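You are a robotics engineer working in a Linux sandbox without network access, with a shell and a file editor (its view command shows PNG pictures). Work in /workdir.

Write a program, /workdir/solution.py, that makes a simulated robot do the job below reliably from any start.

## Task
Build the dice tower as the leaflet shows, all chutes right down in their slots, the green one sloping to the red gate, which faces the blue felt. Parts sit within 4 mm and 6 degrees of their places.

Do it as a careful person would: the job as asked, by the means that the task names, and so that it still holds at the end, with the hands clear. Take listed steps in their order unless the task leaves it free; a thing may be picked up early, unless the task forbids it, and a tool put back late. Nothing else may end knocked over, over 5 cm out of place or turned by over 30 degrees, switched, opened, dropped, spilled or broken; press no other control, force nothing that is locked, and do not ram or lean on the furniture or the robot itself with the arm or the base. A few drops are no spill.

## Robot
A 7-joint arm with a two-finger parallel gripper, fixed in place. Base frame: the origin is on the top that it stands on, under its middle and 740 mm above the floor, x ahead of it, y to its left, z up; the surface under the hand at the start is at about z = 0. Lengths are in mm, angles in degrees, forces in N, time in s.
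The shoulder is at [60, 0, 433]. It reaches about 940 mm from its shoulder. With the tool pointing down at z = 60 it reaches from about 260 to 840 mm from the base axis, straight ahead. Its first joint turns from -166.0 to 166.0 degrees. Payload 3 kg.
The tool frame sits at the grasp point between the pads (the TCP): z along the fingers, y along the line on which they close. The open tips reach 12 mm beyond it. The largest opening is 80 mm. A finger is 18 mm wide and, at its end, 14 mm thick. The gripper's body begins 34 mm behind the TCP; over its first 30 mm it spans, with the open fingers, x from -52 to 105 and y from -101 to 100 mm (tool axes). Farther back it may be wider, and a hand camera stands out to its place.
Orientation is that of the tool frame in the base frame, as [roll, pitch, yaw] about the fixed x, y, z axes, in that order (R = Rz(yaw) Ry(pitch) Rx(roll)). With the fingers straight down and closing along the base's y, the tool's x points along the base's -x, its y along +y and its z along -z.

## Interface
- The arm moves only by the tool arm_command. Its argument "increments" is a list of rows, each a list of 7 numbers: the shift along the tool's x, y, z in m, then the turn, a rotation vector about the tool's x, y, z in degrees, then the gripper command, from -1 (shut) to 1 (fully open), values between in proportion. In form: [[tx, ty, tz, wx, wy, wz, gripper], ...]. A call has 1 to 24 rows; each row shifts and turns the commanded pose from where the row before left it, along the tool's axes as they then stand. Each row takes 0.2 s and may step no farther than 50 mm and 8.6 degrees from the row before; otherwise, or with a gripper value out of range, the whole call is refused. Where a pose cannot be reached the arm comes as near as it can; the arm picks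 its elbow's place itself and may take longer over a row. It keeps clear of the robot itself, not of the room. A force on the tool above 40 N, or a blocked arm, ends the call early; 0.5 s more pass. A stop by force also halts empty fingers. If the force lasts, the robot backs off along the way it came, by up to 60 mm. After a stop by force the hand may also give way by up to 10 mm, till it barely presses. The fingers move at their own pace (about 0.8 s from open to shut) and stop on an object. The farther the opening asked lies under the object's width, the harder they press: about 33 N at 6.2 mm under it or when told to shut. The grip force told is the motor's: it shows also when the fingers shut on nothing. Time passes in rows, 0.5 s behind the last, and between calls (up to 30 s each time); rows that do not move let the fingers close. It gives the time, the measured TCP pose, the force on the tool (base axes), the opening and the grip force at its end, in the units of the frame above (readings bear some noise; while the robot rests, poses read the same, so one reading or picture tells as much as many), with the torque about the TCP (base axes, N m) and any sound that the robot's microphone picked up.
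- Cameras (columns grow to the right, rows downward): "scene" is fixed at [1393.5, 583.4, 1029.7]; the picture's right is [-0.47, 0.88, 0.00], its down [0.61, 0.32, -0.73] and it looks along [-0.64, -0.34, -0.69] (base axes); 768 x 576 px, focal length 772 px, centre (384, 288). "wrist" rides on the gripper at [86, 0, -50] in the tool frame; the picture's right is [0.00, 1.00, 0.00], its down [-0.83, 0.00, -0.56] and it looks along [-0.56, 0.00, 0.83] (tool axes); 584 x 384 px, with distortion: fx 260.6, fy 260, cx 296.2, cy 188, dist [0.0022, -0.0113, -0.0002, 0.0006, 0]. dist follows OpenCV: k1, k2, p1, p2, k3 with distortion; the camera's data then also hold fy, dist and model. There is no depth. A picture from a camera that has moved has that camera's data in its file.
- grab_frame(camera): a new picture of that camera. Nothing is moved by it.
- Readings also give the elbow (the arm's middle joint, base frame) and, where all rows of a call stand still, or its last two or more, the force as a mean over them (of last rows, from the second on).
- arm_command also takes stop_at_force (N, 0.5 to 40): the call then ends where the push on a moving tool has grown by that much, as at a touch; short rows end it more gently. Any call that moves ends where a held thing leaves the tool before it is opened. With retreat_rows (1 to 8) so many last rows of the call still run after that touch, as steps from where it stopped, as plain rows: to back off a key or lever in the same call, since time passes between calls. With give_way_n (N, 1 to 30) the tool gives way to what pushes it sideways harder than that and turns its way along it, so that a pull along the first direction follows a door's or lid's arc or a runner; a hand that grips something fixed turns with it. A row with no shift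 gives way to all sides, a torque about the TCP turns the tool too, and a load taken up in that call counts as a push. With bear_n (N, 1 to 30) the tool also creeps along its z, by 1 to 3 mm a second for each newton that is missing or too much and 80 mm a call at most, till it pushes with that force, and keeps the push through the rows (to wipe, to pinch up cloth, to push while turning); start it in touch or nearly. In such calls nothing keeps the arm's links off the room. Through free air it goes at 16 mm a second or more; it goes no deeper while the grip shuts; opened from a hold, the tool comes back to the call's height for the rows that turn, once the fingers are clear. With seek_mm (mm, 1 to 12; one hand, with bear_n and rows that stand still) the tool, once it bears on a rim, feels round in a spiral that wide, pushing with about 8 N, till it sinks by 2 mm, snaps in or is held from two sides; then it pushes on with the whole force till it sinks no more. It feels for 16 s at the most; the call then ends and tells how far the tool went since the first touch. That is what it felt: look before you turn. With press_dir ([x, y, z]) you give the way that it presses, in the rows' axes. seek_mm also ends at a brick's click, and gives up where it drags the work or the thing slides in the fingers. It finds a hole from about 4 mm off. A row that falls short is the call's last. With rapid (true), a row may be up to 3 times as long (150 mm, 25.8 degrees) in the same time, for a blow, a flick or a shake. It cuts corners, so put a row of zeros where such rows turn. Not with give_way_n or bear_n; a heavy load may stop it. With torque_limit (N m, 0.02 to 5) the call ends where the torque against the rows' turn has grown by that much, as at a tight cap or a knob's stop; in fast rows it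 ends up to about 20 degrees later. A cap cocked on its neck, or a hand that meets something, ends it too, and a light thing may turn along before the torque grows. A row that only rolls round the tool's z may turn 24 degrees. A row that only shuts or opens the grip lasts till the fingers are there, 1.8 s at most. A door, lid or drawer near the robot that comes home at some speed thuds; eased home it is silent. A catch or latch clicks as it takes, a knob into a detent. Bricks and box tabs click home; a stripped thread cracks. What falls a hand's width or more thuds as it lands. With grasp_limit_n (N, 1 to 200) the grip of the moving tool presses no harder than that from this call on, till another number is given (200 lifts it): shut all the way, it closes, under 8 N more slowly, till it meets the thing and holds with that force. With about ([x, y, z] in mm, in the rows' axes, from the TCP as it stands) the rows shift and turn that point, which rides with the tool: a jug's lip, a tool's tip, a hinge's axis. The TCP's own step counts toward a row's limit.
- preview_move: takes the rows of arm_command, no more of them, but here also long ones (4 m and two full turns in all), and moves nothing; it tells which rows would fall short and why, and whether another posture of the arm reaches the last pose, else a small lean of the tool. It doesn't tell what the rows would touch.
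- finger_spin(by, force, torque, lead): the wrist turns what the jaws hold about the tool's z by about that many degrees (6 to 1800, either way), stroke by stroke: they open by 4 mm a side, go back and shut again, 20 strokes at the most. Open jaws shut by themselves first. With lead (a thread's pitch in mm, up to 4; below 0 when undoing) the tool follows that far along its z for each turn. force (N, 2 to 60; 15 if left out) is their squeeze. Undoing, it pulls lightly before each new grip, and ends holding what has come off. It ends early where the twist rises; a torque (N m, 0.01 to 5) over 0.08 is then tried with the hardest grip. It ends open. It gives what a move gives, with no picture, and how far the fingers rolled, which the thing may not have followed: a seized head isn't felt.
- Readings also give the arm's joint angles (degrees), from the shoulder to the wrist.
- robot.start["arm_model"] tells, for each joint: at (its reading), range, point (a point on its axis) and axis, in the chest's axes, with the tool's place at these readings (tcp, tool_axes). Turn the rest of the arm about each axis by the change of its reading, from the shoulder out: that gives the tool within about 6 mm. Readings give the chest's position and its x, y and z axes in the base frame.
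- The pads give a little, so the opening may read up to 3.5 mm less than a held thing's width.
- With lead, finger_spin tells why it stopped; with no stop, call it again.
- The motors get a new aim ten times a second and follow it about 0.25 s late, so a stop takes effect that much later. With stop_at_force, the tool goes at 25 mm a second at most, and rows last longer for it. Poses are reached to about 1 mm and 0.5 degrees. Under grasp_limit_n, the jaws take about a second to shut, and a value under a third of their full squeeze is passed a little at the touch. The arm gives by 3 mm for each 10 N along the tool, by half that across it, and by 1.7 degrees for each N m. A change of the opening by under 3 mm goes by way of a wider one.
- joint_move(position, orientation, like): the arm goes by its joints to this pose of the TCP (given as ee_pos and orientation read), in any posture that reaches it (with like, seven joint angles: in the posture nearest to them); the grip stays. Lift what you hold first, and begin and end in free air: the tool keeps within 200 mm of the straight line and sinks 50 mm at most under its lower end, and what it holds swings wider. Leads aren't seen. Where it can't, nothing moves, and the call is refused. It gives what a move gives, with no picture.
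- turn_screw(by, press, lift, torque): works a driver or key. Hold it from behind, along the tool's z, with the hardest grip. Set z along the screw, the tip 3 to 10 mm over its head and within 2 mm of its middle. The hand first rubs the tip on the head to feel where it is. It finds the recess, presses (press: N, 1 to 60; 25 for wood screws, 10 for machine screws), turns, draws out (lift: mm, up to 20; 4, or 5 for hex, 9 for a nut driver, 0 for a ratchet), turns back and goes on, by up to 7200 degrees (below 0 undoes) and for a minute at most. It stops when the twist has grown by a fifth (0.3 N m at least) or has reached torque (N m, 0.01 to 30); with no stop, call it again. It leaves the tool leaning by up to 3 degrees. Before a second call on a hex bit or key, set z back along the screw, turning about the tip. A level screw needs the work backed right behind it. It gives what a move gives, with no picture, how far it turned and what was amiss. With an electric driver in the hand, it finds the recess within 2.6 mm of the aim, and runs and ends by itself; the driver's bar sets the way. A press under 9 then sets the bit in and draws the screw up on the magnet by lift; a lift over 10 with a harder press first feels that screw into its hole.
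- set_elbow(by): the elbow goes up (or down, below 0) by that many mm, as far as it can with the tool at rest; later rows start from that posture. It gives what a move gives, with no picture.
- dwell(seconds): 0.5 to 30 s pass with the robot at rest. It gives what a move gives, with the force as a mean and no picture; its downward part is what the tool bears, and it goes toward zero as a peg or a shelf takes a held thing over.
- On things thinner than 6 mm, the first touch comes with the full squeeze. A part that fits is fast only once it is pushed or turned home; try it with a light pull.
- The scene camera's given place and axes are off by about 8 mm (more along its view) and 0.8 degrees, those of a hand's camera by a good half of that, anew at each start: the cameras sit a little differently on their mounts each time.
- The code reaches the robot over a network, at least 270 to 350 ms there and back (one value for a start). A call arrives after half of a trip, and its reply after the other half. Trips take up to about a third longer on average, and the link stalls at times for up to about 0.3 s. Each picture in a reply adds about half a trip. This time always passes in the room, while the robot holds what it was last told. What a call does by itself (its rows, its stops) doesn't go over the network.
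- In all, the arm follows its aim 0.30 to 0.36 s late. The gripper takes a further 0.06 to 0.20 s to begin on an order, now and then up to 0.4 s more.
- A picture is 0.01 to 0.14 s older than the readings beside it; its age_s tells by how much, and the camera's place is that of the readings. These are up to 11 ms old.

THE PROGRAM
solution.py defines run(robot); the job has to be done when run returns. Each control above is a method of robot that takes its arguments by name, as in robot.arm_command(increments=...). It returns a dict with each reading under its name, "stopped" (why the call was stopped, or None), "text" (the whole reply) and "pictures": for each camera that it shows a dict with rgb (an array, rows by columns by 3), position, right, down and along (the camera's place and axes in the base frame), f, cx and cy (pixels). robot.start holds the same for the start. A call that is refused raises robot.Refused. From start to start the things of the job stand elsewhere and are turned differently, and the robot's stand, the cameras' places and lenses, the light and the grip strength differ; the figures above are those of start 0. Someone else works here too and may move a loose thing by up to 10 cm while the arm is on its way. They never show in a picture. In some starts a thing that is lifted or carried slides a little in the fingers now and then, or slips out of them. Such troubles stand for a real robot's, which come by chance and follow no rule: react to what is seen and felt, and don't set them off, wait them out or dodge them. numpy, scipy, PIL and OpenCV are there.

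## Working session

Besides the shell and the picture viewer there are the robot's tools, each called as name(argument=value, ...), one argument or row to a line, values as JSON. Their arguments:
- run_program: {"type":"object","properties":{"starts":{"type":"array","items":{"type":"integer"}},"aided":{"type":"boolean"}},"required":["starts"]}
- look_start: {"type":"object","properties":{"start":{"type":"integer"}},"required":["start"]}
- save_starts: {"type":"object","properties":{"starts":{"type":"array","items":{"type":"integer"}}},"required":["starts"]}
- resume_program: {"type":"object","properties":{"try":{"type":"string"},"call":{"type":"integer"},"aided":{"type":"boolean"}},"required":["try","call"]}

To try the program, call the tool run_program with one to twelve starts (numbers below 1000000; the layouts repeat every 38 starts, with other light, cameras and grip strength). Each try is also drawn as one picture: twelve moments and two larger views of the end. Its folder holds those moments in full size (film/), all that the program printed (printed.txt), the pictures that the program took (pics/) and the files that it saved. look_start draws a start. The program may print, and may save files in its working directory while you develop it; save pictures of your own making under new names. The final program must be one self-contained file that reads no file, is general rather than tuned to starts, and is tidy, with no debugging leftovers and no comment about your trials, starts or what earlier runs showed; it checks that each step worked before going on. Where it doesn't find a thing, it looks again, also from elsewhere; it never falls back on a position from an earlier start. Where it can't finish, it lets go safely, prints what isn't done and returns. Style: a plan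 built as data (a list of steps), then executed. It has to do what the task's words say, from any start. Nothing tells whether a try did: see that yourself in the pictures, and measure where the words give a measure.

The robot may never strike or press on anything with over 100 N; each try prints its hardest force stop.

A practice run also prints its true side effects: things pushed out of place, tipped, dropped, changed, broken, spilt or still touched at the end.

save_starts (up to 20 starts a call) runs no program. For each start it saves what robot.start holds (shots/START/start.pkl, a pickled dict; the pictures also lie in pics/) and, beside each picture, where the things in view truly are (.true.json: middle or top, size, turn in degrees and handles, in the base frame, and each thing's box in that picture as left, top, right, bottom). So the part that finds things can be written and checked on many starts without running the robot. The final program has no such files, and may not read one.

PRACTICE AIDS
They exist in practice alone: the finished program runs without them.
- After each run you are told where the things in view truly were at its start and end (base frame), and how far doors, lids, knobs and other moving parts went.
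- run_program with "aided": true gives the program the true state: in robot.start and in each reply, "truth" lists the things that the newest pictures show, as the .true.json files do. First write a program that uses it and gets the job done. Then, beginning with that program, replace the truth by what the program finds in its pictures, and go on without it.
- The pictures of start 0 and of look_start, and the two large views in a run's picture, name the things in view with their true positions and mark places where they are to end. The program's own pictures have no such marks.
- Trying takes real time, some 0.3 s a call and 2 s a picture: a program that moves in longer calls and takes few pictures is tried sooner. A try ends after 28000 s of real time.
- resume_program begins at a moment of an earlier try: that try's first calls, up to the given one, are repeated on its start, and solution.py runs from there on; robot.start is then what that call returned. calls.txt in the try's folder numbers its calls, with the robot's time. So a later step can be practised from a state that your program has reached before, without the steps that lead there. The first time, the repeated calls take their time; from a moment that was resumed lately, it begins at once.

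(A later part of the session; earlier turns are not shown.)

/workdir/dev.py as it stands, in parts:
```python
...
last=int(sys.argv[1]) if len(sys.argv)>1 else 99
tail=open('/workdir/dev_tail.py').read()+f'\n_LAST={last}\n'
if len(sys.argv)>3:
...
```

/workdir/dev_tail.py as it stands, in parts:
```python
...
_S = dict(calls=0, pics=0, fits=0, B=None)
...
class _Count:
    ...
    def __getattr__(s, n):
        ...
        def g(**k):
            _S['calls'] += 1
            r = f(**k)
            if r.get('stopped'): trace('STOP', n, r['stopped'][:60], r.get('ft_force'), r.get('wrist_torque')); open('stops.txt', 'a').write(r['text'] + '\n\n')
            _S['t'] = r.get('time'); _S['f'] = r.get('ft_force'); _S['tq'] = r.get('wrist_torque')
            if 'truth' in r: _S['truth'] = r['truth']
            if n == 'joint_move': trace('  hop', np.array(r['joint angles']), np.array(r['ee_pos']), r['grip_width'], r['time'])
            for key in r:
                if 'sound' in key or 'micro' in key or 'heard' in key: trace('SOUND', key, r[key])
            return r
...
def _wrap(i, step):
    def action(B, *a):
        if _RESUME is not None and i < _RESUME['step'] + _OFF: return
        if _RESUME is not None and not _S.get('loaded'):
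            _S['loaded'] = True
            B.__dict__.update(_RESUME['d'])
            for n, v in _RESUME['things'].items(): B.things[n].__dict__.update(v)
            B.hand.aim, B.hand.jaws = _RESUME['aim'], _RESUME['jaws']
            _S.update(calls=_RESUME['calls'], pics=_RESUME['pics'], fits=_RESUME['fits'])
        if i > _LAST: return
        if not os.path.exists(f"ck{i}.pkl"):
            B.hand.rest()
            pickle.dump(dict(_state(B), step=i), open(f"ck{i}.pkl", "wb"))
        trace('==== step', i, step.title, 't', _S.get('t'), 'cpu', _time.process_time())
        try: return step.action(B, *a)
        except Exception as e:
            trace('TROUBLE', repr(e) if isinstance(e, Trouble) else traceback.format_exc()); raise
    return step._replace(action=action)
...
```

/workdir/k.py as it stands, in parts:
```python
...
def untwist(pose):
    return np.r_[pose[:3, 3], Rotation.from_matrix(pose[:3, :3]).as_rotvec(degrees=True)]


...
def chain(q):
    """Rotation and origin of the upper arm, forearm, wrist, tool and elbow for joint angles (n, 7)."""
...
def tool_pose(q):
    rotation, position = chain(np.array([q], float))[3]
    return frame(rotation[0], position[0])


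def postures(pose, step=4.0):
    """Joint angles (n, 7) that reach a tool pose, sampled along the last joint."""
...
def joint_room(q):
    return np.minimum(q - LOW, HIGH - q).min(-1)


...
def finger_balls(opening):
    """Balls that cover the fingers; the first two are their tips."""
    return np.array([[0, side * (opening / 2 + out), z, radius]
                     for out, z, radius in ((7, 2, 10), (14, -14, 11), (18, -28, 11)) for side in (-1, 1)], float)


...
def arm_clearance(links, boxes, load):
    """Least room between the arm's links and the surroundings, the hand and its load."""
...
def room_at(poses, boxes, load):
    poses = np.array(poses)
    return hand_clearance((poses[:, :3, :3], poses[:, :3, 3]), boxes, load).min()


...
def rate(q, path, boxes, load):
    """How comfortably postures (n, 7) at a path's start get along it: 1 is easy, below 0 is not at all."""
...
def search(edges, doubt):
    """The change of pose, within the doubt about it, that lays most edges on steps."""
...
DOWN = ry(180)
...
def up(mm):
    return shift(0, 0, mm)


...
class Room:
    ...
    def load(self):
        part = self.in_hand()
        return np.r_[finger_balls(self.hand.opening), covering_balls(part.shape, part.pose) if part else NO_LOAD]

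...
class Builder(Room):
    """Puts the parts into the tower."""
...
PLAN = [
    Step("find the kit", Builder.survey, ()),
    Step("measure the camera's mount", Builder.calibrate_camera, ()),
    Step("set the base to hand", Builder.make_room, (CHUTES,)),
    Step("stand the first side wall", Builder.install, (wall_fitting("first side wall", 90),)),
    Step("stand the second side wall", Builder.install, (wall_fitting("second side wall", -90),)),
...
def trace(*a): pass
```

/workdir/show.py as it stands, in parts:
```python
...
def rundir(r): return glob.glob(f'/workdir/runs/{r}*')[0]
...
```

```bash
cd /workdir; python3 rep.py 022 | cut -c1-900; echo; grep -n "step 10" -A60 runs/022_start69/trace.txt | cut -c1-200 | head -70
```

```text
55 (L17) |0 |1 |2 |3 |4 [90] NOTE hop by rows |5 |6 |7 |8 |9 |10 |11 t 630.40 cpu 64.52 :: The dice tower is built.
62 (L24) |0 |1 |2 |3 |4 |5 |6 |7 |8 |9 |10 |11 SLIDE[296][-0.1, -0.1, 2.2] tilt 2/0.11 t 587.10 cpu 62.43 :: The dice tower is built.
63 (L25) |0 [5] spot base 0.72 [8] spot base 0.72 |1 |2 |3 |4 |5 |6 |7 |8 |9 hops2 |10 |11 t 585.80 cpu 61.96 :: The dice tower is built.
64 (L26) |0 |1 |2 |3 |4 [72] NOTE hop by rows |5 |6 |7 |8 |9 |10 hops18 |11 t 692.40 cpu 63.47 :: The dice tower is built.
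65 (L27) |0 |1 |2 shift |3 |4 |5 |6 |7 |8 |9 |10 SLIDE[273][0.5, -1.2, 14.2] tilt 0/0.02 SLIDE[277][1.1, 0.0, 18.2] tilt 0/0.29 SLIDE[281][-0.2, -0.5, 18.8] tilt 1/0.29 hops2 |11 t 618.80 cpu 55.66 :: The dice tower is built.
66 (L28) |0 [5] spot base 0.77 [5] spot wall tray 0.79 |1 [30] spot crown 0.74 |2 shift |3 |4 |5 |6 |7 |8 |9 |10 |11 t 613.30 cpu 67.33 :: The dice tower is built.
67 (L29) |0 |1 |2 |3 |4 |5 |6 [125] NOTE hop by rows |7 |8 |9 |10 |11 t 610.90 cpu 63.61 :: The dice tower is built.
68 (L30) |0 |1 |2 shift |3 |4 |5 |6 |7 |8 |9 hops2 |10 |11 t 644.40 cpu 62.40 :: The dice tower is built.
69 (L31) |0 |1 |2 shift [39] TROUBLE Trouble('the base has moved') [39] NOTE recover False |2 shift |3 |4 |5 |6 |7 |8 [199] TROUBLE Trouble('the second yellow chute has moved') [199] NOTE recover False |8 |9 |10 [276] NOTE hop by rows [277] TROUBLE Trouble('the arm fell short') [277] NOTE recover False |10 [283] NOTE hop by rows [284] TROUBLE Trouble('the arm fell short') [284] NOTE recover True |10 [290] NOTE hop by rows [291] TROUBLE Trouble('the arm fell short') [291] NOTE recover False |10 [297] NOTE hop by rows [298] TROUBLE Trouble('the arm fell short') [298] NOTE recover True t 631.00 cpu 75.10 :: Trying to set the base to hand: the base has moved.
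Trying to slide in the top chute: the second yellow chute has moved.
Trying to stand the blue wall: the arm fell short.
Trying to stand the blue wall: the arm fell short.
Trying to stand the blue wall: the arm fell short.
Trying to stand the blue w
70 (L32) |0 |1 |2 |3 |4 |5 |6 |7 |8 |9 |10 |11 [288] TROUBLE Trouble('the crown has moved') [288] NOTE recover False |11 [296] TROUBLE Trouble('no place to look from') [296] NOTE recover True |11 [297] TROUBLE Trouble('no place to look from') [297] NOTE recover False |11 [298] TROUBLE Trouble('no place to look from') [298] NOTE recover True t 624.90 cpu 62.16 :: Trying to put on the crown: the crown has moved.
Trying to put on the crown: no place to look from.
Trying to put on the crown: no place to look from.
Trying to put on the crown: no place to look from.
Not done: put on the crown.
71 (L33) |0 |1 |2 shift |3 |4 [103] NOTE hop by rows [104] STOP arm_command stopped in row 9: the held thing left the tool; the commande [0.00 0.60 -0.70] [-0.01 0.01 0.01] [104] SOUND heard thud [104] TROUBLE Trouble('the arm was stopped (stopped in row 9: the held thing left the tool; the commanded pose is now the measured one)') [104] NOTE recover False |4 [105] TROUBLE Trouble('cannot find the second side wall') [105] NOTE recover True |4 [106] TROUBLE Trouble('cannot find the second side wall') [106] NOTE recover False |4 [107] TROUBLE Trouble('cannot find the second side wall') [107] NOTE recover True t 239.10 cpu 35.94 :: Trying to stand the second side wall: the arm was stopped (stopped in row 9: the held thing left the tool; the commanded pose is now the measured one).
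Trying to stand the second side wall: cannot find the second side wall.
Trying to stand the second side wall: cannot find the second side wall.
Tryi
72 (L34) |0 |1 |2 |3 |4 |5 |6 |7 |8 |9 |10 |11 SLIDE[302][-1.0, 0.8, -9.6] tilt 0/0.26 [303] TROUBLE Trouble('there is nothing under the crown') [303] NOTE recover False |11 SLIDE[308][-0.9, 0.1, -9.4] tilt 0/0.35 SLIDE[312][-0.6, 0.8, -9.7] tilt 0/0.30 [313] TROUBLE Trouble('there is nothing under the crown') [313] NOTE recover True [320] TROUBLE in recover Trouble('there is nothing under the crown') [320] NOTE recover False hops2 |11 SLIDE[326][-1.3, 0.6, -9.3] tilt 0/0.13 SLIDE[330][-1.3, 0.1, -9.2] tilt 0/0.16 [331] TROUBLE Trouble('there is nothing under the crown') [331] NOTE recover True [338] TROUBLE in recover Trouble('there is nothing under the crown') hops2 t 677.80 cpu 67.66 :: Trying to put on the crown: there is nothing under the crown.
Trying to put on the crown: there is nothing under the crown.
Trying to put on the crown: there is nothing under the crown.
Trying to put on the crown: there is nothing under the crown.
Not done: put on the crown.

298:[269] ==== step 10 stand the blue wall t 582.00 cpu 67.64
299-[270]   hop [  53.8   -7.6   16.5  164.    13.7   36.4 -166. ] [160.5 292.1 215.2] 0.20 584.30
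300-[272] pic 59 wrist
301-[272]   fit 83 blue wall  pics [59] q 0.81 n 174 [-1.24 -8.12 -0.03  0.08 -0.08 -0.26] [0.23 0.38 0.09 0.13 0.08 0.29]
302-[272] grip blue wall [  0.   0. 166.   0.  -0.   0.] -0.13 [-45.65  57.7   96.15 171.01 -78.23  59.1  -45.  ]
303-[273]   hop [  17.4    4.9   59.3  138.8   -1.9   62.8 -128.8] [144.8 387.5 272.4] 0.20 591.20
304-[274]   hop [-13.3  34.1  85.9 150.5 -31.4  66.6 -89.2] [111.2 297.6 222.4] 0.20 593.40
305-[275]   hop [-43.8  62.2 112.6 162.2 -59.9  70.1 -50.2] [143.2 311.6 309.3] 0.20 595.50
306-[276] NOTE hop by rows
307-[277] TROUBLE Trouble('the arm fell short')
308-[277] NOTE recover False
309:[278] ==== step 10 stand the blue wall t 600.90 cpu 70.83
310-[279]   hop [ -35.1   45.1   90.3  158.6  -53.8   54.4 -117.8] [164.  299.9 215.1] 0.20 603.70
311-[281] pic 60 wrist
312-[281]   fit 84 blue wall  pics [60] q 0.79 n 155 [ 0.74  1.45  0.01 -0.04 -0.02 -1.31] [0.25 0.49 0.1  0.14 0.08 0.37]
313-[281] grip blue wall [  0.   0. 166.   0.  -0.   0.] -0.14 [-47.09  51.79  98.47 171.65 -75.15  53.44 -45.  ]
314-[282]   hop [-46.1  58.4 114.7 163.  -57.3  66.7 -50.8] [141.5 310.  309.1] 0.20 610.40
315-[283] NOTE hop by rows
316-[284] TROUBLE Trouble('the arm fell short')
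317-[284] NOTE recover True
318:[285] ==== step 10 stand the blue wall t 615.80 cpu 73.19
319-[286]   hop [ -35.8   44.    90.7  159.1  -52.3   53.4 -117.8] [163.5 298.  215.3] 0.20 618.80
320-[288] pic 61 wrist
321-[288]   fit 85 blue wall  pics [61] q 0.79 n 162 [ 0.31  0.5  -0.    0.02  0.   -0.24] [0.25 0.45 0.1  0.14 0.08 0.32]
322-[288] grip blue wall [  0.   0. 166.   0.  -0.   0.] -0.11 [-44.38  80.98  90.3  170.8  -88.14  81.12 -41.  ]
323-[289]   hop [-36.5  80.7 108.  161.2 -70.   86.9 -41.6] [141.4 309.9 309.5] 0.20 625.10
324-[290] NOTE hop by rows
325-[291] TROUBLE Trouble('the arm fell short')
326-[291] NOTE recover False
327:[292] ==== step 10 stand the blue wall t 631.00 cpu 75.10
328-[293]   hop [ -36.4   43.6   90.9  159.5  -52.3   52.7 -117.8] [163.8 296.5 215. ] 0.20 634.00
329-[295] pic 62 wrist
330-[295]   fit 86 blue wall  pics [62] q 0.79 n 162 [ 0.05  0.06 -0.01  0.01 -0.02 -0.04] [0.26 0.48 0.1  0.14 0.08 0.33]
331-[295] grip blue wall [  0.   0. 166.   0.  -0.   0.] -0.11 [-44.4   80.04  90.5  170.81 -87.77  80.21 -41.  ]
332-[296]   hop [-36.7  79.6 108.1 161.2 -69.4  85.8 -41.9] [141.1 309.9 309.4] 0.20 640.50
333-[297] NOTE hop by rows
334-[298] TROUBLE Trouble('the arm fell short')
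335-[298] NOTE recover True
```

```bash
cd /workdir; grep -n "step 11" -A60 runs/022_start70/trace.txt | cut -c1-200 | head -50; echo; grep -n "step 11" -A90 runs/022_start72/trace.txt | cut -c1-200 | head -70
```

```text
296:[280] ==== step 11 put on the crown t 587.20 cpu 57.92
297-[281]   hop [  23.2   76.5   15.3   48.8  -20.1   42.4 -172.8] [767.2 426.3 104.5] 0.10 592.40
298-[283] pic 60 wrist
299-[283]   fit 84 crown  pics [60] q 0.79 n 109 [-0.14  1.2  -0.08  0.   -0.    0.14] [0.13 0.1  0.22 0.   0.   0.18]
300-[283] grip crown [  0.   33.2  19.5   0.  -30.    0. ] 0.21 [ 31.33  75.88   3.27  58.12  27.18  20.78 -49.  ]
301-[284]   hop [  25.4   61.8    3.8   70.1    1.2   23.  -104.4] [787.3 391.5 165.3] 0.10 598.70
302-[285]   hop [ 30.7  75.8   4.3  58.4  25.6  20.4 -48.4] [752.3 453.6  73.1] 0.10 601.20
303-[288] pic 61 wrist
304-[288]   fit 85 crown  pics [61] q 0.12 n 134 [ 0.46 -0.47  0.03 -0.04  0.02  0.19] [0.29 0.24 0.09 0.17 0.1  0.33]
305-[288] TROUBLE Trouble('the crown has moved')
306-[288] NOTE recover False
307:[289] ==== step 11 put on the crown t 606.60 cpu 60.04
308-[290]   hop [ 28.3  59.1   3.   79.9  22.6  12.6 -56.9] [756.5 396.6 147.1] 34.00 608.80
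309-[291]   hop [  30.9   74.8    0.5   50.4   -0.5   40.4 -179.7] [766.  426.6 104.2] 34.00 612.80
310-[293] pic 62 wrist
311-[293]   fit 86 crown  pics [62] q 0.26 n 98 [ 6.88 -0.9   0.01  0.    0.    1.16] [0.22 0.2  0.27 0.   0.   0.33]
312-[294]   hop [ 26.8  54.1  -0.3  53.5  -4.6  76.4 -48.2] [754.1 331.3 302.2] 34.00 619.20
313-[296] pic 63 wrist
314-[296] spot crown 0.98
315-[296]   fit 87 crown  pics [63] q 0.85 n 88 [-0.34 -0.9   0.   -0.   -0.   -0.17] [0.35 0.2  0.   0.   0.   0.38]
316-[296] TROUBLE Trouble('no place to look from')
317-[296] NOTE recover True
318:[297] ==== step 11 put on the crown t 623.50 cpu 62.07
319-[297] TROUBLE Trouble('no place to look from')
320-[297] NOTE recover False
321:[298] ==== step 11 put on the crown t 624.90 cpu 62.16
322-[298] TROUBLE Trouble('no place to look from')
323-[298] NOTE recover True

295:[276] ==== step 11 put on the crown t 574.60 cpu 55.09
296-[277]   hop [  24.    18.5   27.7  130.9  -11.7   39.3 -122.3] [370.  405.1 218.6] 0.30 577.70
297-[278]   hop [ 78.3  21.9   2.8 150.1  -3.1  22.2   2.3] [111.2 359.8 104.3] 0.30 581.80
298-[280] pic 60 wrist
299-[280]   fit 84 crown  pics [60] q 0.77 n 111 [-0.08 -0.59 -0.01 -0.    0.    0.04] [0.11 0.13 0.22 0.   0.   0.17]
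300-[280] grip crown [33.2 -0.  19.5  0.  -0.  90. ] 0.56 [ 76.54  29.08  -1.97 155.4  -12.14  -4.56 -25.  ]
301-[281]   hop [ 66.6  12.    8.9 155.2  -8.8  13.2 -28.3] [147.2 389.8 162.8] 0.30 587.30
302-[282]   hop [ 75.3  29.1  -1.8 155.3 -15.4  -4.5 -22.8] [140.3 355.5  73.2] 0.30 589.00
303-[285] pic 61 wrist
304-[285]   fit 85 crown  pics [61] q 0.70 n 129 [ 0.34 -0.4  -0.03 -0.02 -0.01 -0.01] [0.09 0.15 0.09 0.16 0.09 0.13]
305-[285]   fit 86 crown  pics [60 61] q 0.70 n 237 [-0.13  0.26 -0.07  0.09 -0.    0.05] [0.07 0.12 0.08 0.15 0.09 0.11]
306-[290] closed 11.10
307-[291] pic 62 wrist
308-[291] in hand [-0.46 -0.1  -0.6  -0.06 -0.2  -0.02]
309-[294] pic 63 wrist
310-[294]   TRUTH held tower crown err(tool) [-1.44  0.14 -0.24] tilt 0 est 0.12 yaw -158.00 est 21.95
311-[294]   fit 87 crown held pics [63] q 0.72 n 83 [ 0.04 -0.39  9.1   0.08 -0.04  0.09] [0.1  0.13 0.1  0.11 0.1  0.1 ]
312-[294]   fit 88 crown held pics [63] q 0.74 n 82 [ 0.05 -0.09  0.15  0.13 -0.1   0.01] [0.1  0.18 0.17 0.16 0.14 0.13]
313-[295]   hop [ 51.4   9.5   1.8 139.4  -5.   31.6 -24.9] [353.8 389.7 236.5] 11.10 611.50
314-[296]   hop [ 43.3  22.9  -8.  118.9   4.9  38.8 -25.3] [539.2 341.  235.8] 11.10 614.10
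315-[298] pic 64 wrist
316-[298]   TRUTH held tower crown err(tool) [-1.32  0.47  0.15] tilt 0 est 0.23 yaw 147.00 est -32.56
317-[298]   fit 89 crown held pics [64] q 0.42 n 106 [-0.01  0.09 -0.61 -0.06  0.05 -0.03] [0.13 0.16 0.13 0.11 0.12 0.11]
318-[298]   fit 90 crown held pics [64] q 0.42 n 105 [-0.01  0.1  -0.26 -0.14  0.24  0.06] [0.13 0.23 0.25 0.17 0.22 0.17]
319-[298]   fit 91 base  pics [64] q 0.71 n 123 [-0.76 -0.3   0.   -0.   -0.   -0.12] [0.17 0.22 0.   0.   0.   0.14]
320-[298]   fit 92 base  pics [64] q 0.66 n 124 [-0.13 -0.14 -0.    0.    0.   -0.11] [0.12 0.12 0.   0.   0.   0.08]
321-[298]   fit 93 first side wall  pics [64] q 0.83 n 171 [ 0.57  0.37 -0.02 -0.13 -0.   -0.51] [0.18 0.19 0.1  0.09 0.1  0.24]
322-[298] wall first side wall [-0.04 31.07 -0.72] [  0.6   31.42 179.17]
323-[298]   fit 94 second side wall  pics [64] q 0.34 n 22 [ 0.02 -0.19  0.02  2.13  0.02 -0.  ] [0.39 0.39 0.1  0.23 0.19 0.49]
324-[298] wall second side wall [ -0.32 -31.24  -0.19] [ -0.19 -30.47 179.01]
325-[298]   fit 95 red wall  pics [64] q 0.75 n 64 [-0.46  0.15  0.01  0.21 -0.21  0.13] [0.28 0.33 0.1  0.15 0.12 0.47]
326-[298] wall red wall [30.67 -0.29 90.49] [ 31.07   0.03 179.37]
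327-[298]   fit 96 blue wall  pics [64] q 0.72 n 112 [ 0.07  0.48 -0.    0.16  0.02  0.42] [0.34 0.27 0.1  0.1  0.15 0.42]
328-[298] wall blue wall [-31.55   0.18  89.95] [-31.23   0.45 178.97]
329-[302] pic 65 wrist
330-[302]   TRUTH held tower crown err(tool) [-1.01  0.8  -9.61] tilt 0 est 0.26 yaw 147.00 est -32.52
331-[302]   fit 97 crown held pics [65] q 0.42 n 104 [-0.04  0.01  8.98 -0.01 -0.    0.03] [0.12 0.16 0.13 0.11 0.12 0.11]
332-[302]   fit 98 crown held pics [65] q 0.42 n 105 [-0.03  0.08 -0.14 -0.08  0.13  0.1 ] [0.13 0.23 0.23 0.17 0.21 0.17]
333-[302]   fit 99 base  pics [65] q 0.74 n 124 [-0.81 -0.06 -0.   -0.    0.   -0.03] [0.15 0.21 0.   0.   0.   0.13]
334-[302]   fit 100 base  pics [65] q 0.69 n 136 [-0.2  -0.03 -0.    0.    0.   -0.03] [0.11 0.11 0.   0.   0.   0.08]
335-[302]   fit 101 first side wall  pics [65] q 0.88 n 130 [ 0.34  0.13 -0.03 -0.07 -0.08 -0.65] [0.17 0.2  0.1  0.11 0.1  0.28]
336-[302] wall first side wall [ 0.33 31.17 -1.37] [  0.73  31.74 179.14]
337-[302]   fit 102 second side wall  pics [65] q 0.23 n 33 [ 0.03 -0.02  0.    0.16  0.02  0.  ] [0.35 0.39 0.1  0.21 0.16 0.49]
338-[302] wall second side wall [ -0.32 -31.24  -0.19] [ -0.19 -30.47 179.01]
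339-[302]   fit 103 red wall  pics [65] q 0.67 n 66 [ 0.16 -0.08 -0.   -0.12  0.03 -0.13] [0.3  0.33 0.1  0.22 0.17 0.44]
340-[302] wall red wall [30.79 -0.14 90.36] [ 30.8    0.26 179.37]
341-[302]   fit 104 blue wall  pics [65] q 0.72 n 90 [ 0.12 -0.27 -0.    0.71  0.   -0.17] [0.37 0.16 0.1  0.14 0.2  0.27]
342-[302] wall blue wall [-31.53   0.3   89.78] [-29.     0.58 178.95]
343-[303] feel False [0. 0.] -6.56 [-0.77  1.36 -6.56 -0.07 -0.11  0.29]
344-[303] TROUBLE Trouble('there is nothing under the crown')
345-[303] NOTE recover False
346:[305] ==== step 11 put on the crown t 635.70 cpu 63.54
347-[306]   hop [ 42.6  21.7  -7.5 119.    4.2  39.9 -25. ] [540.2 338.9 246.1] 11.10 637.10
348-[308] pic 66 wrist
349-[308]   TRUTH held tower crown err(tool) [-0.94  0.08 -9.41] tilt 0 est 0.35 yaw 147.00 est -32.43
350-[308]   fit 105 crown held pics [66] q 0.43 n 105 [-0.    0.03  9.    0.01  0.   -0.  ] [0.12 0.16 0.13 0.11 0.12 0.11]
351-[308]   fit 106 crown held pics [66] q 0.43 n 105 [ 0.   -0.    0.03  0.04 -0.03 -0.02] [0.13 0.23 0.24 0.17 0.21 0.17]
352-[308]   fit 107 base  pics [66] q 0.68 n 119 [-0.47 -0.13  0.    0.   -0.    0.06] [0.19 0.25 0.   0.   0.   0.15]
353-[308]   fit 108 base  pics [66] q 0.67 n 132 [-0.12 -0.03 -0.    0.    0.    0.01] [0.12 0.12 0.   0.   0.   0.08]
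354-[308]   fit 109 first side wall  pics [66] q 0.81 n 153 [ 0.26  0.02 -0.01  0.28  0.01  0.14] [0.18 0.2  0.1  0.09 0.11 0.3 ]
355-[308] wall first side wall [ 0.59 31.29 -1.22] [  1.01  30.97 179.14]
356-[308]   fit 110 second side wall  pics [66] q 0.00 n 0 [ 0.1  -0.01  0.01 -2.38 -0.    0.27] [0.4 0.4 0.1 0.8 0.2 0.5]
357-[308] wall second side wall [ -0.32 -31.24  -0.19] [ -0.19 -30.47 179.01]
358-[308]   fit 111 red wall  pics [66] q 0.74 n 68 [-0.06 -0.05  0.    0.16 -0.09 -0.04] [0.28 0.34 0.1  0.15 0.12 0.46]
359-[308] wall red wall [30.79 -0.17 90.32] [ 31.3   -0.06 179.37]
360-[308]   fit 112 blue wall  pics [66] q 0.73 n 110 [-0.06 -0.13  0.   -0.57 -0.05  0.86] [0.34 0.17 0.1  0.11 0.15 0.22]
361-[308] wall blue wall [-31.2    0.26  90.64] [-30.44   0.39 178.96]
362-[312] pic 67 wrist
363-[312]   TRUTH held tower crown err(tool) [-0.56  0.76 -9.66] tilt 0 est 0.30 yaw 147.00 est -32.47
364-[312]   fit 113 crown held pics [67] q 0.43 n 105 [-0.01 -0.02  9.03 -0.01  0.01  0.  ] [0.12 0.16 0.13 0.11 0.12 0.11]
```

```bash
cd /workdir; python3 show.py 022_start72 f88 f90 p63 p64; cp v/a.jpg v/b.jpg; python3 show.py 022_start70 p60 p61 p62 p63; grep -c . runs/022_start69/calls.txt; sed -n 274,279p runs/022_start69/calls.txt | cut -c1-400
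```

```text
296
274 593.4 s joint_move
275 595.5 s joint_move
276 599.5 s arm_command
277 600.9 s dwell
278 603.7 s joint_move
279 605.1 s dwell
```

View /workdir/v/b.jpg

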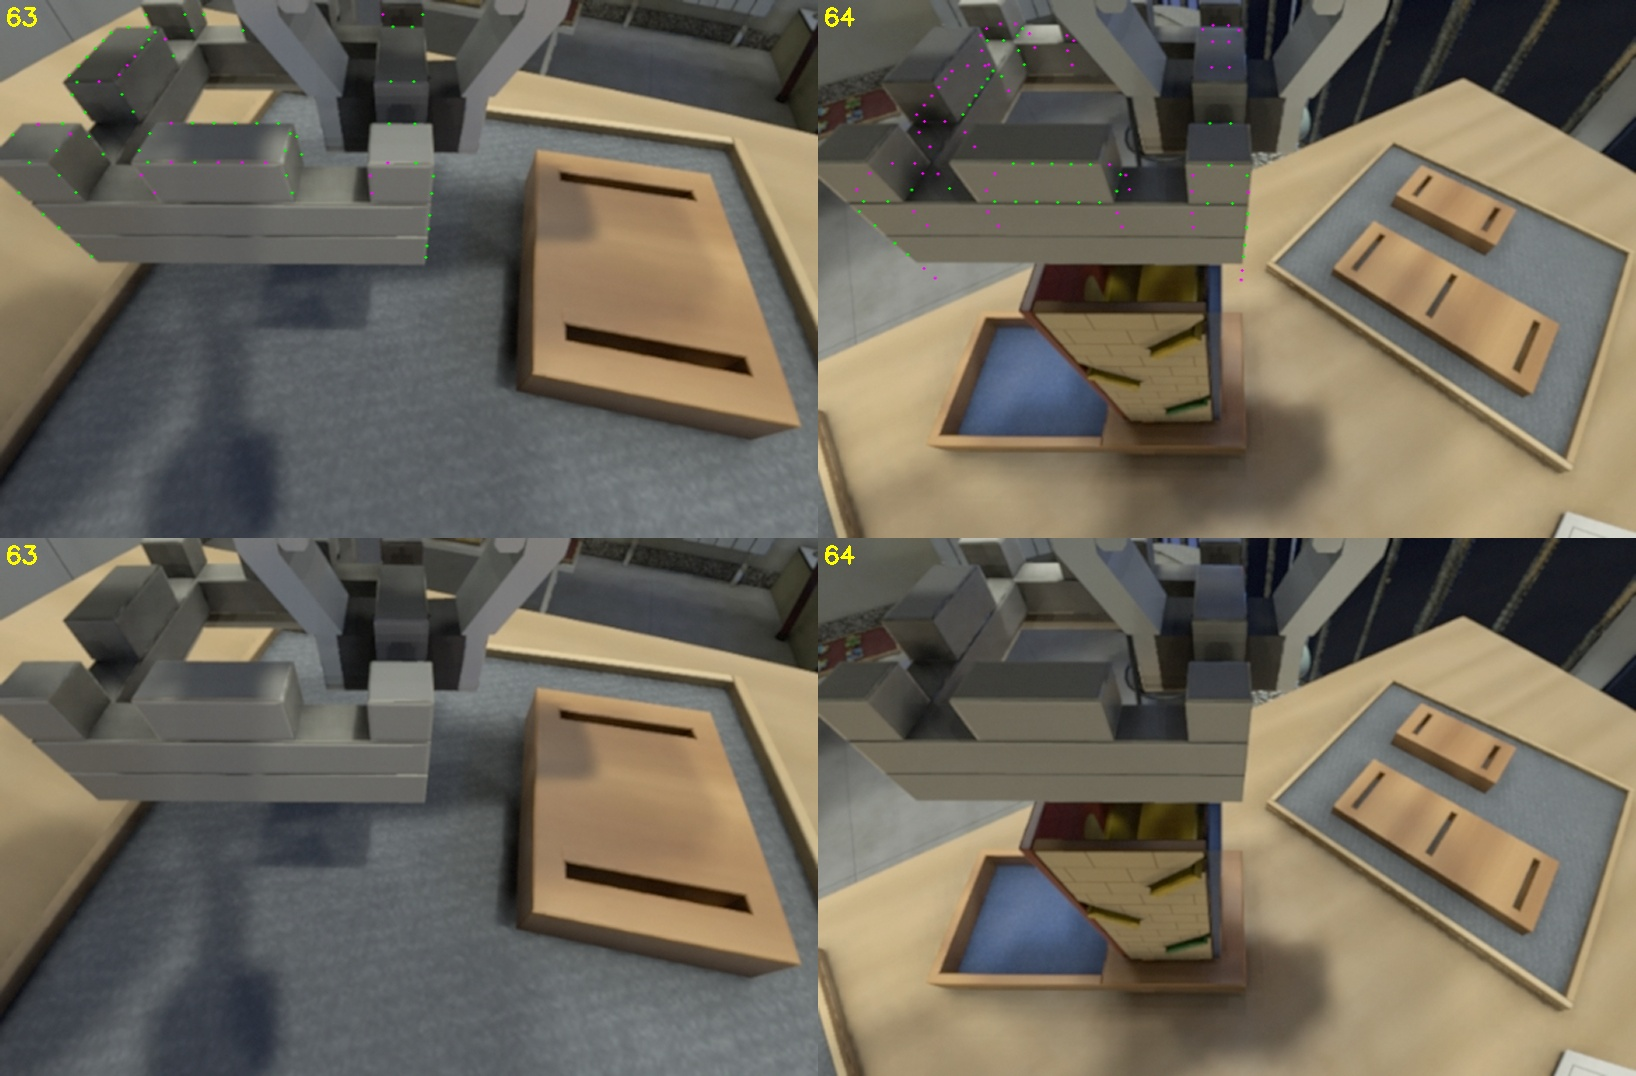

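View /workdir/v/a.jpg

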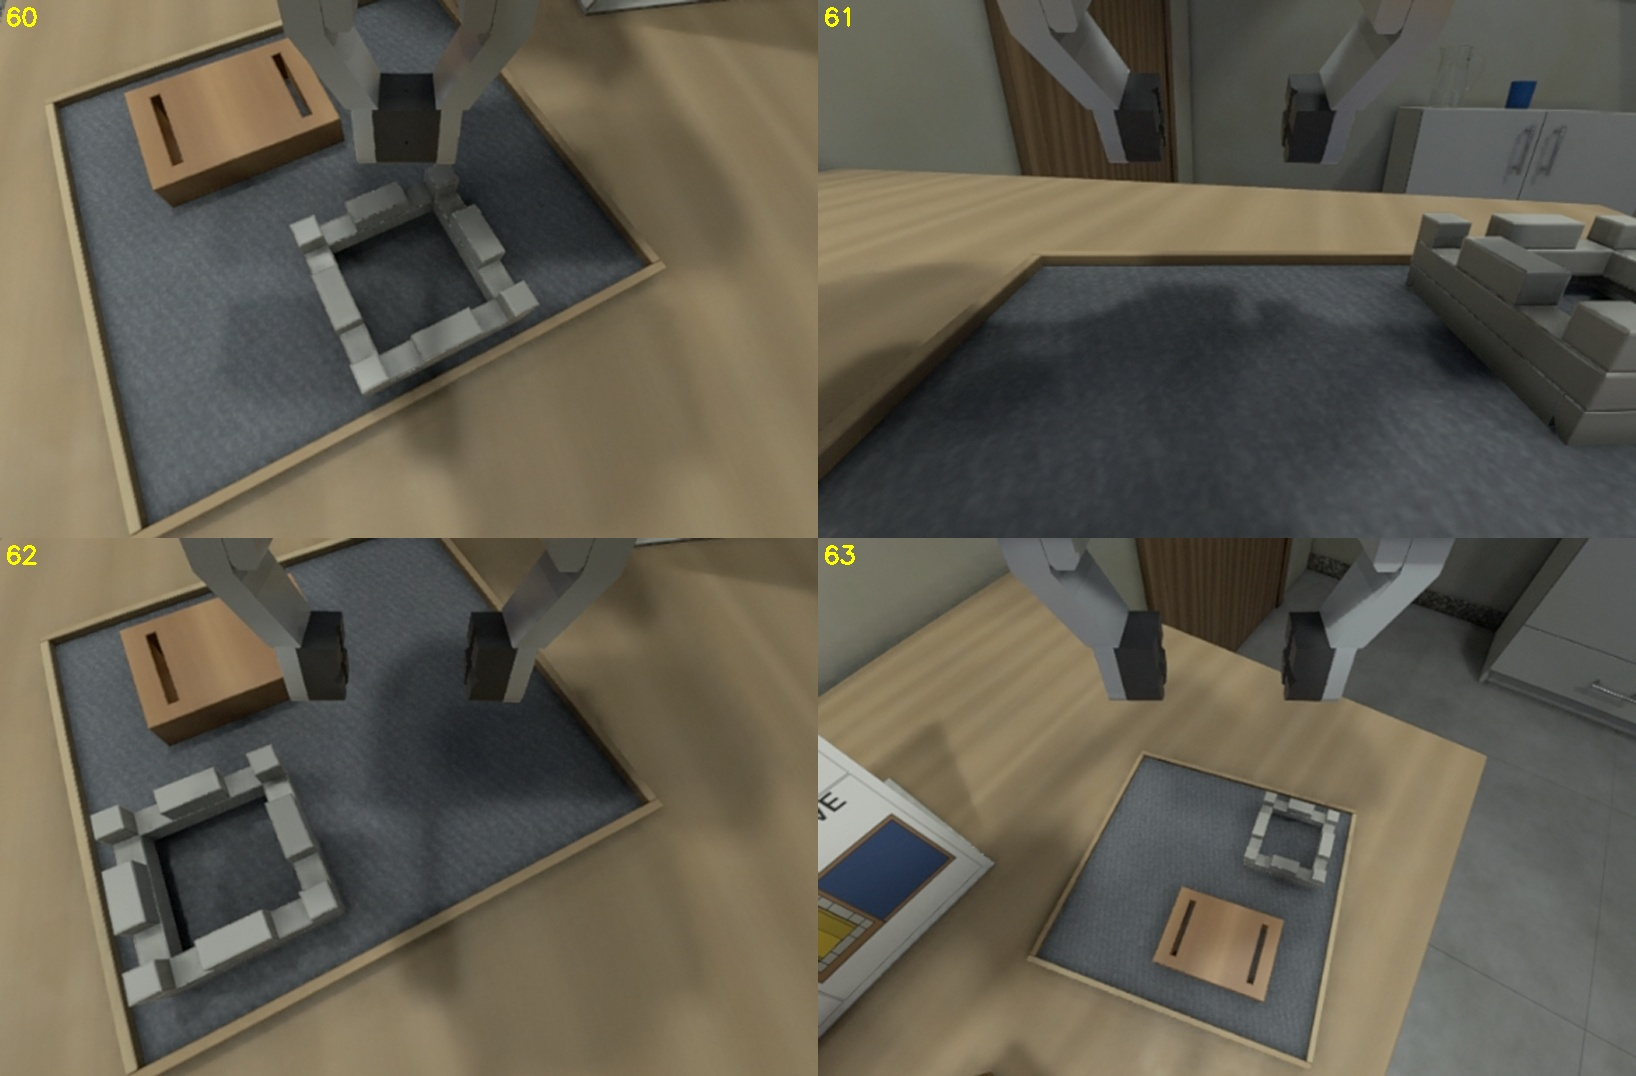

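```bash
cd /workdir; cat > st.py <<'E'
"""offline Builder from a checkpoint / picture state"""
from show import *
np.set_printoptions(precision=2,suppress=True,linewidth=200)
class Dummy:
    class Refused(Exception): pass
    def __init__(s,q,w):
        p=tool_pose(q); s.start={'ee_pos':p[:3,3],'orientation':Rotation.from_matrix(p[:3,:3]).as_euler('xyz',degrees=True),'joint angles':q,'grip_width':w}
def state(run,step,pic):
    d=rundir(run); ck=pickle.load(open(f'{d}/ck{step}.pkl','rb')); x=pickle.load(open(f'{d}/p{pic:03d}.pkl','rb'))
    B=Builder(Dummy(x['q'],x['opening'])); B.__dict__.update(ck['d'])
    for n,(pose,held) in x['things'].items(): B.things[n].pose,B.things[n].held=pose,held
    return B
E
cat > t3.py <<'E'
from st import *
B=state('022_start69',10,60); part=B.things['blue wall']; f=PLAN[10].arguments[0]
boxes=B.boxes([part.name]); sh=finger_balls(34)[2:]
for grip,cost in f.grips:
    at=part.pose@grip
    q=postures(at,4); q=q[np.abs(q[:,4])<125]
    e=rate(postures(up(45)@at,4),[up(45)@at,at],boxes,sh)
    print(untwist(grip@DOWN),len(q),'room',round(room_at([at],boxes,sh),1),'ease',e.max().round(2),postures(up(45)@at,4)[e.argmax()])
at=part.pose@f.grips[0][0]; q=postures(at,12); 
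for qq in q[(np.abs(q[:,4])<125)&(np.abs(q[:,2])<100)]: print(qq,joint_room(qq).round(),arm_clearance(chain(qq[None]),boxes,sh))
E
python3 t3.py; grep -h -B1 -A3 -i "refus" runs/0*/printed.txt | head -20
```

```text
[  0.   0. 166.   0.  -0.   0.] 31 room 78.3 ease 0.25 [ 126.14   12.42  -57.92  147.86 -156.63  -27.53   59.  ]
[  0.   0. 166.   0.  -0. 180.] 19 room 78.3 ease 0.25 [ 126.14   12.42  -57.92  147.86 -156.63  -27.53 -121.  ]
[  0.     0.   167.38   0.   -10.     0.  ] 29 room 79.4 ease 0.18 [  62.86    9.12   -0.58  146.65 -159.45  -28.77   55.  ]
[  0.     0.   167.38  15.69  -0.   179.32] 20 room 79.6 ease 0.25 [ 88.42   8.23   0.   147.65 158.47 -27.53 -61.  ]
[  0.     0.   167.38   0.    10.     0.  ] 36 room 79.6 ease 0.12 [-41.01  51.73 101.42 170.92 -79.2   61.83 -37.  ]
[  0.     0.   167.38 -15.69   0.   179.32] 25 room 79.4 ease 0.18 [  62.86    9.12   -0.58  146.65 -159.45  -28.77 -125.  ]
[  0.     0.   168.35   0.   -20.     0.  ] 38 room 79.7 ease 0.16 [-52.79  60.55  88.31 170.07 -65.15  50.34 -65.  ]
[  0.     0.   168.35  31.26  -0.   177.27] 21 room 80.0 ease -0.0 [100.01  11.51  -1.39 148.84 143.51 -32.05 -37.  ]
[  0.     0.   168.35   0.    20.     0.  ] 33 room 80.0 ease 0.17 [-33.73  48.9  103.65 169.96 -80.43  68.96 -29.  ]
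[  0.     0.   168.35 -31.26   0.   177.27] 36 room 79.7 ease 0.14 [ 19.96 -25.02  56.22 170.46  62.38  47.2   31.  ]
[  0.     0.   168.89   0.   -30.     0.  ] 55 room 79.1 ease 0.25 [  22.35  -17.03   44.61  168.59   58.22   50.42 -153.  ]
[  0.     0.   168.89  46.59  -0.   173.87] 21 room 79.5 ease 0.27 [ -22.49   51.63  100.98  168.08  -82.93   82.41 -201.  ]
[  0.     0.   168.89   0.    30.     0.  ] 30 room 79.5 ease 0.27 [-22.49  51.63 100.98 168.08 -82.93  82.41 -21.  ]
[  0.     0.   168.89 -46.59   0.   173.87] 55 room 79.1 ease 0.25 [ 22.35 -17.03  44.61 168.59  58.22  50.42  27.  ]
[-32.7   13.86  89.24 171.85 -60.28  15.96 -53.  ] 2.0 [105.18]
[-33.98  37.47  83.75 169.04 -81.74  37.64 -41.  ] 5.0 [111.19]
[   2.41  -16.04   92.16  171.31   63.95   18.01 -137.  ] 3.0 [1.1]
[   9.44   -7.97   80.39  173.77   46.42   11.01 -125.  ] 0.0 [32.94]
[147.3  -13.86 -90.76 171.85 -60.28  15.96 -53.  ] 2.0 [105.18]
[146.02 -37.47 -96.25 169.04 -81.74  37.64 -41.  ] 5.0 [111.19]
[-41.08  78.98  79.33 169.04 -98.26  77.16 -41.  ] 5.0 [47.4]
[ 128.11   26.33  -65.95  153.77 -120.13  -27.99   19.  ] 5.0 [21.51]
Refused: it found no way there; nothing moved
```

```bash
cd /workdir; cat > t4.py <<'E'
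import glob,re,numpy as np,pickle
np.set_printoptions(precision=1,suppress=True,linewidth=200)
Q=[]
for f in glob.glob('runs/0[12]*/trace.txt'):
    L=open(f).read().split('\n')
    for i,l in enumerate(L):
        m=re.search(r'hop \[(.*?)\]',l)
        if m: Q.append(np.array(m[1].split(),float))
        if 'hop by rows' in l: print(f,L[i-1][:110],'|',L[i+1][:110])
Q=np.array(Q); print(len(Q)); print(np.sort(Q,0)[:4]); print(np.sort(Q,0)[-6:])
import k
s=pickle.load(open('shots/0/start.pkl','rb')); print([j['range'] for j in s['arm_model']['joints']] if 'joints' in s['arm_model'] else s['arm_model'])
E
python3 t4.py
python3 - <<'E'
s=open('/workdir/dev_tail.py').read()
s=s.replace("""            r = f(**k)
""","""            try: r = f(**k)
            except s.Refused as e:
                _S['calls'] -= 1
                trace('REFUSED', n, str(e), np.array(_S.get('q', [0])), np.array(k.get('like', [0]))); raise
            _S['q'] = r.get('joint angles', _S.get('q')); _S['text'] = r.get('text')
""")
s=s.replace("""traceback.format_exc()); raise""","""traceback.format_exc()); open('stops.txt', 'a').write(str(_S.get('text')) + '\\n\\n'); raise""")
open('/workdir/dev_tail.py','w').write(s)
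E
python3 dev.py 10 022_start69 10; sed -n 268,270p runs/022_start69/calls.txt
```

```text
runs/020_start59/trace.txt [245]   hop [-33.1  43.7 112.2 155.  -50.   57.  -58.6] [107.5 371.2 311.2] 0.00 502.20 | [250] pic 54 wrist
runs/020_start59/trace.txt [260]   hop [-37.1  28.3 102.8 138.7 -34.7  66.9 -62.5] [262.2 371.6 325.6] 4.60 529.40 | [263]   hop [ -42.8   25.3   75.9  149.3  -27.4   53.5 -127.6] [322.2 218.1 201.8] 4.60 536.90
runs/020_start56/trace.txt [34] ==== step 3 stand the first side wall t 69.50 cpu 18.26 | [37]   hop [ -35.3  -12.1   29.9  155.7    4.4   55.4 -182.7] [378.1 -40.9 266.5] 80.10 79.60
runs/020_start56/trace.txt [143]   hop [ -39.7   40.1   40.6  130.9   90.1   -2.6 -149.5] [547.8 -11.  104.3] 4.50 318.40 | [147] pic 29 wrist
runs/022_start69/trace.txt [275]   hop [-43.8  62.2 112.6 162.2 -59.9  70.1 -50.2] [143.2 311.6 309.3] 0.20 595.50 | [277] TROUBLE Trouble('the arm fell short')
runs/022_start69/trace.txt [282]   hop [-46.1  58.4 114.7 163.  -57.3  66.7 -50.8] [141.5 310.  309.1] 0.20 610.40 | [284] TROUBLE Trouble('the arm fell short')
runs/022_start69/trace.txt [289]   hop [-36.5  80.7 108.  161.2 -70.   86.9 -41.6] [141.4 309.9 309.5] 0.20 625.10 | [291] TROUBLE Trouble('the arm fell short')
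runs/022_start69/trace.txt [296]   hop [-36.7  79.6 108.1 161.2 -69.4  85.8 -41.9] [141.1 309.9 309.4] 0.20 640.50 | [298] TROUBLE Trouble('the arm fell short')
runs/022_start55/trace.txt [89]   TRUTH held slotted side wall err(tool) [ 0.28  0.1  -0.03] tilt 0 est 0.24 yaw -136.00 est -136.33 | [92]   hop [ 44.7  21.2 -35.4 132.8   4.8  32.8 -76.5] [571.4  55.2 209.5] 4.70 197.90
runs/022_start67/trace.txt [124]   hop [   8.5   17.   -39.8  144.  -110.4  -14.3 -118.8] [ 451.2 -127.5  195.9] 4.50 267.20 | [128]   hop [  24.7   48.2    6.8   87.5  -30.    85.  -112.8] [593.8 212.6 163.7] 4.50 277.60
runs/022_start71/trace.txt [102]   hop [  50.7  -26.3  -45.5  152.3  113.9  -24.  -158.1] [452.6 -76.9 356.4] 4.60 231.90 | [104] STOP arm_command stopped in row 9: the held thing left the tool; the commande [0.00 0.60 -0.70] [-0.01 0
runs/022_start64/trace.txt [71]   hop [ 52.2 -26.1 -52.4 156.8 -51.9  80.9 -36.5] [349.9 -97.4 303.5] 0.10 162.10 | [76] pic 19 wrist
runs/020_start55/trace.txt [128]   hop [ -42.7   13.    42.2  150.8  105.3  -17.8 -131.8] [ 418.6 -115.6  203.8] 4.60 265.90 | [132] pic 29 wrist
runs/020_start62/trace.txt [117]   hop [ -52.7   19.8   45.9  142.8  101.   -18.9 -147.1] [ 463.6 -156.2  203.4] 4.40 229.40 | [120]   hop [-18.1  46.2   7.1  92.   27.4  76.3 -56.8] [643.5 -26.7 164.8] 4.40 236.80
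runs/020_start54/trace.txt [128]   hop [ -12.    22.8   42.7  148.9  119.   -18.9 -106.1] [365.1  97.1 152.3] 4.50 264.70 | [132] pic 29 wrist
runs/020_start53/trace.txt [124]   hop [  32.    15.6  -46.1  147.8 -107.8  -15.1   67.9] [451.5  -0.  197.5] 4.50 265.60 | [128]   hop [ 43.   46.5   1.9  90.8 -34.7  78.4  59. ] [545.8 335.2 164.3] 4.50 276.20
2224
[[-112.9  -87.  -123.9   40.3 -150.3  -27.5 -205.1]
 [-112.3  -86.7 -122.8   41.7 -138.7  -27.4 -203.7]
 [-109.3  -84.9 -120.5   42.9 -135.6  -26.2 -203.6]
 [-104.8  -81.6 -120.    43.1 -133.8  -25.8 -203.3]]
[[116.   84.3 102.8 168.7 122.4 113.  100.1]
 [119.5  84.5 108.  169.1 123.9 113.7 104.9]
 [123.7  85.2 108.1 169.6 125.2 117.2 106.2]
 [126.   85.2 112.2 170.1 128.3 124.  106.6]
 [126.5  85.7 112.6 170.1 132.3 131.7 106.9]
 [128.1  88.4 114.7 170.6 151.4 147.8 107. ]]
{'at': [61.57, -14.43, 1.54, 145.25, 0.52, 49.18, 62.71], 'range': [[-164.0, 164.0], [-99.0, 99.0], [-164.0, 164.0], [6.0, 174.0], [-164.0, 164.0], [-33.0, 179.0], [-209.0, 119.0]], 'point': [[60.0, 0.0, 0.0], [60.0, 0.0, 0.0], [22.5, -69.2, 306.1], [58.6, 2.1, 326.6], [215.8, 308.6, 138.0], [215.8, 308.6, 138.0], [256.1, 386.8, 31.0]], 'axis': [[0.0, 0.0, 1.0], [-0.8794, 0.476, 0.0], [-0.1186, -0.2191, 0.9685], [-0.8915, 0.453, -0.0067], [0.3467, 0.6726, -0.6538], [-0.8888, 0.4582, 0.0001], [-0.0002, -0.0001, -1.0]], 'slides': [False, False, False, False, False, False, False], 'tcp': [256.1, 386.8, -69.0], 'tool_axes': [[-1.0, -0.0003, 0.0002], [-0.0003, 1.0, -0.0001], [-0.0002, -0.0001, -1.0]]}
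resume /workdir/runs/022_start69 call 269
268 580.0 s grab_frame
269 582.0 s dwell
270 584.3 s joint_move
```

resume_program(
  try="022_start69",
  call=269,
  aided=true,
)

```text
start 69: the program ran to its end; ended at 644 s after 32 calls; force stops 0; side effects: none; picture: runs/023_start69/film.png
truly, at the start (base frame, mm): tower base middle [481.0, 261.0, 14.0], turned -122.0 degrees; long chute middle [694.0, 199.0, 42.0], turned -173.0 degrees; short chute middle [685.0, 269.0, 29.0], turned -173.0 degrees; short chute middle [677.0, 338.0, 29.0], turned -173.0 degrees; slotted side wall middle [786.0, 352.0, 95.0], turned -173.0 degrees; slotted side wall middle [795.0, 283.0, 95.0], turned 7.0 degrees; blue end wall middle [129.0, 268.0, 95.0], turned 169.0 degrees; red gate wall middle [143.0, 336.0, 95.0], turned 169.0 degrees; tower crown middle [21.0, 314.0, 23.0], turned -179.0 degrees
truly, at the end (base frame, mm): tower base middle [424.0, 197.0, 14.0], turned -106.0 degrees; long chute middle [440.0, 251.0, 58.0], turned 164.0 degrees; short chute middle [437.0, 240.0, 114.0], turned 164.0 degrees; short chute middle [443.0, 260.0, 155.0], turned 164.0 degrees; slotted side wall middle [470.0, 241.0, 96.0], turned -106.0 degrees; slotted side wall middle [410.0, 259.0, 96.0], turned -106.0 degrees; blue end wall middle [129.0, 268.0, 95.0], turned 169.0 degrees; red gate wall middle [431.0, 220.0, 96.0], turned 164.0 degrees; tower crown middle [21.0, 314.0, 23.0], turned -179.0 degrees; tower wall tray middle [76.0, 283.0, 13.0], turned 169.0 degrees
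Trying to stand the blue wall: the arm fell short.
Trying to stand the blue wall: the arm fell short.
Trying to stand the blue wall: the arm fell short.
Trying to stand the blue wall: the arm fell short.
Not done: stand the blue wall, put on the crown.
```

```bash
cd /workdir; grep -E "REFUSED|grip|hop" runs/023_start69/trace.txt | cut -c1-220 | head -12; head -c 1800 runs/023_start69/stops.txt
```

```text
[271]   hop [  53.    -7.6   17.4  163.9   13.8   36.7 -166.3] [160.2 292.1 215.2] 0.10 579.00
[273] grip blue wall [  0.   0. 166.   0.  -0.   0.] -0.13 [-45.65  57.81  96.12 171.02 -78.32  59.17 -45.  ]
[274]   hop [  17.2    4.7   59.5  138.7   -1.6   63.  -129.4] [144.4 387.5 273.4] 0.10 585.90
[275]   hop [-13.3  34.   86.  150.4 -31.4  66.8 -89.4] [111.6 298.2 223.2] 0.10 588.10
[276]   hop [-43.7  62.2 112.6 162.2 -60.   70.1 -50.3] [142.9 312.1 309.5] 0.10 590.20
[276] REFUSED joint_move it found no way there; nothing moved [-43.7  62.2 112.6 162.2 -60.   70.1 -50.3] [-45.65  57.81  96.12 171.02 -78.32  59.17 -45.  ]
[276] NOTE hop by rows
[279]   hop [ -35.    45.2   90.3  158.5  -53.7   54.7 -117.7] [164.1 300.  215.3] 0.10 598.50
[281] grip blue wall [  0.   0. 166.   0.  -0.   0.] -0.13 [-46.72  53.14  97.88 171.51 -75.94  54.68 -45.  ]
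[282]   hop [-45.6  59.2 114.2 162.8 -57.8  67.4 -50.4] [141.7 310.4 309.3] 0.10 605.20
[282] REFUSED joint_move it found no way there; nothing moved [-45.6  59.2 114.2 162.8 -57.8  67.4 -50.4] [-46.72  53.14  97.88 171.51 -75.94  54.68 -45.  ]
[282] NOTE hop by rows
time: 594.3
ee_pos: [133.2, 271.5, 224.8]
orientation: [179.8, 0.0, -11.1]
ft_force: [0.8, -0.2, -0.6]
wrist_torque: [0.03, 0.02, -0.06]
grip_width: 0.1
gripper_force: 19.5
joint angles: [-60.0, 29.6, 118.1, 173.6, -52.7, 33.2, -59.6]
elbow: [185.0, -67.4, 724.9]
out of reach, approached as far as the arm can: row 10 (row 10: the arm would meet the robot's body; short by 6.0 mm and 0.0 degrees)
joints allow a turn about the tool's z of: [180.0, 0.0]
chest position: [-0.2, 0.1, 432.9]
chest axes: [[1.0, 0.0, 0.0], [0.0, 1.0, 0.0], [0.0, 0.0, 1.0]]

time: 609.3
ee_pos: [133.2, 271.1, 225.2]
orientation: [179.7, 0.0, -12.3]
ft_force: [-0.9, 0.2, 1.2]
wrist_torque: [-0.03, -0.02, 0.02]
grip_width: 0.1
gripper_force: 19.7
joint angles: [-60.3, 29.5, 118.4, 173.6, -52.5, 33.2, -58.5]
elbow: [182.4, -70.4, 724.7]
out of reach, approached as far as the arm can: row 10 (row 10: the arm would meet the robot's body; short by 7.0 mm and 0.0 degrees)
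joints allow a turn about the tool's z of: [170.0, 0.0]
chest position: [-0.2, 0.1, 432.9]
chest axes: [[1.0, 0.0, 0.0], [0.0, 1.0, 0.0], [0.0, 0.0, 1.0]]

time: 625.2
ee_pos: [133.1, 271.2, 225.8]
orientation: [179.9, -0.3, -12.9]
ft_force: [0.9, 0.8, -0.7]
wrist_torque: [0.02, -0.02, -0.01]
grip_width: 0.1
gripper_force: 19.3
joint angles: [-60.7, 29.5, 118.9, 173.7, -52.7, 33.2, -57.7]
elbow: [181.8, -68.8, 729.8]
out of reach, approached as far as the arm can: row 10 (row 10: the arm would meet the robot's body; short by 8.0 mm and 0.0 degrees)
joints allow a turn about the tool's z of: [170.0, 0.0]
chest position: [-0.2, 0.1, 432.9]
chest axes: [[1.0, 0.0, 0.0], [0.0, 1.0, 0.0], [0.0, 0.0, 1.0]]

time: 640.1
ee_pos: [132.8, 271.8, 225.7]
orientation: [179.8, -0.1, -12.4]
ft_force: [-0.7, 0.6, 0.0]
wrist_torque: [-0.01, -0.01, 0.03]
```

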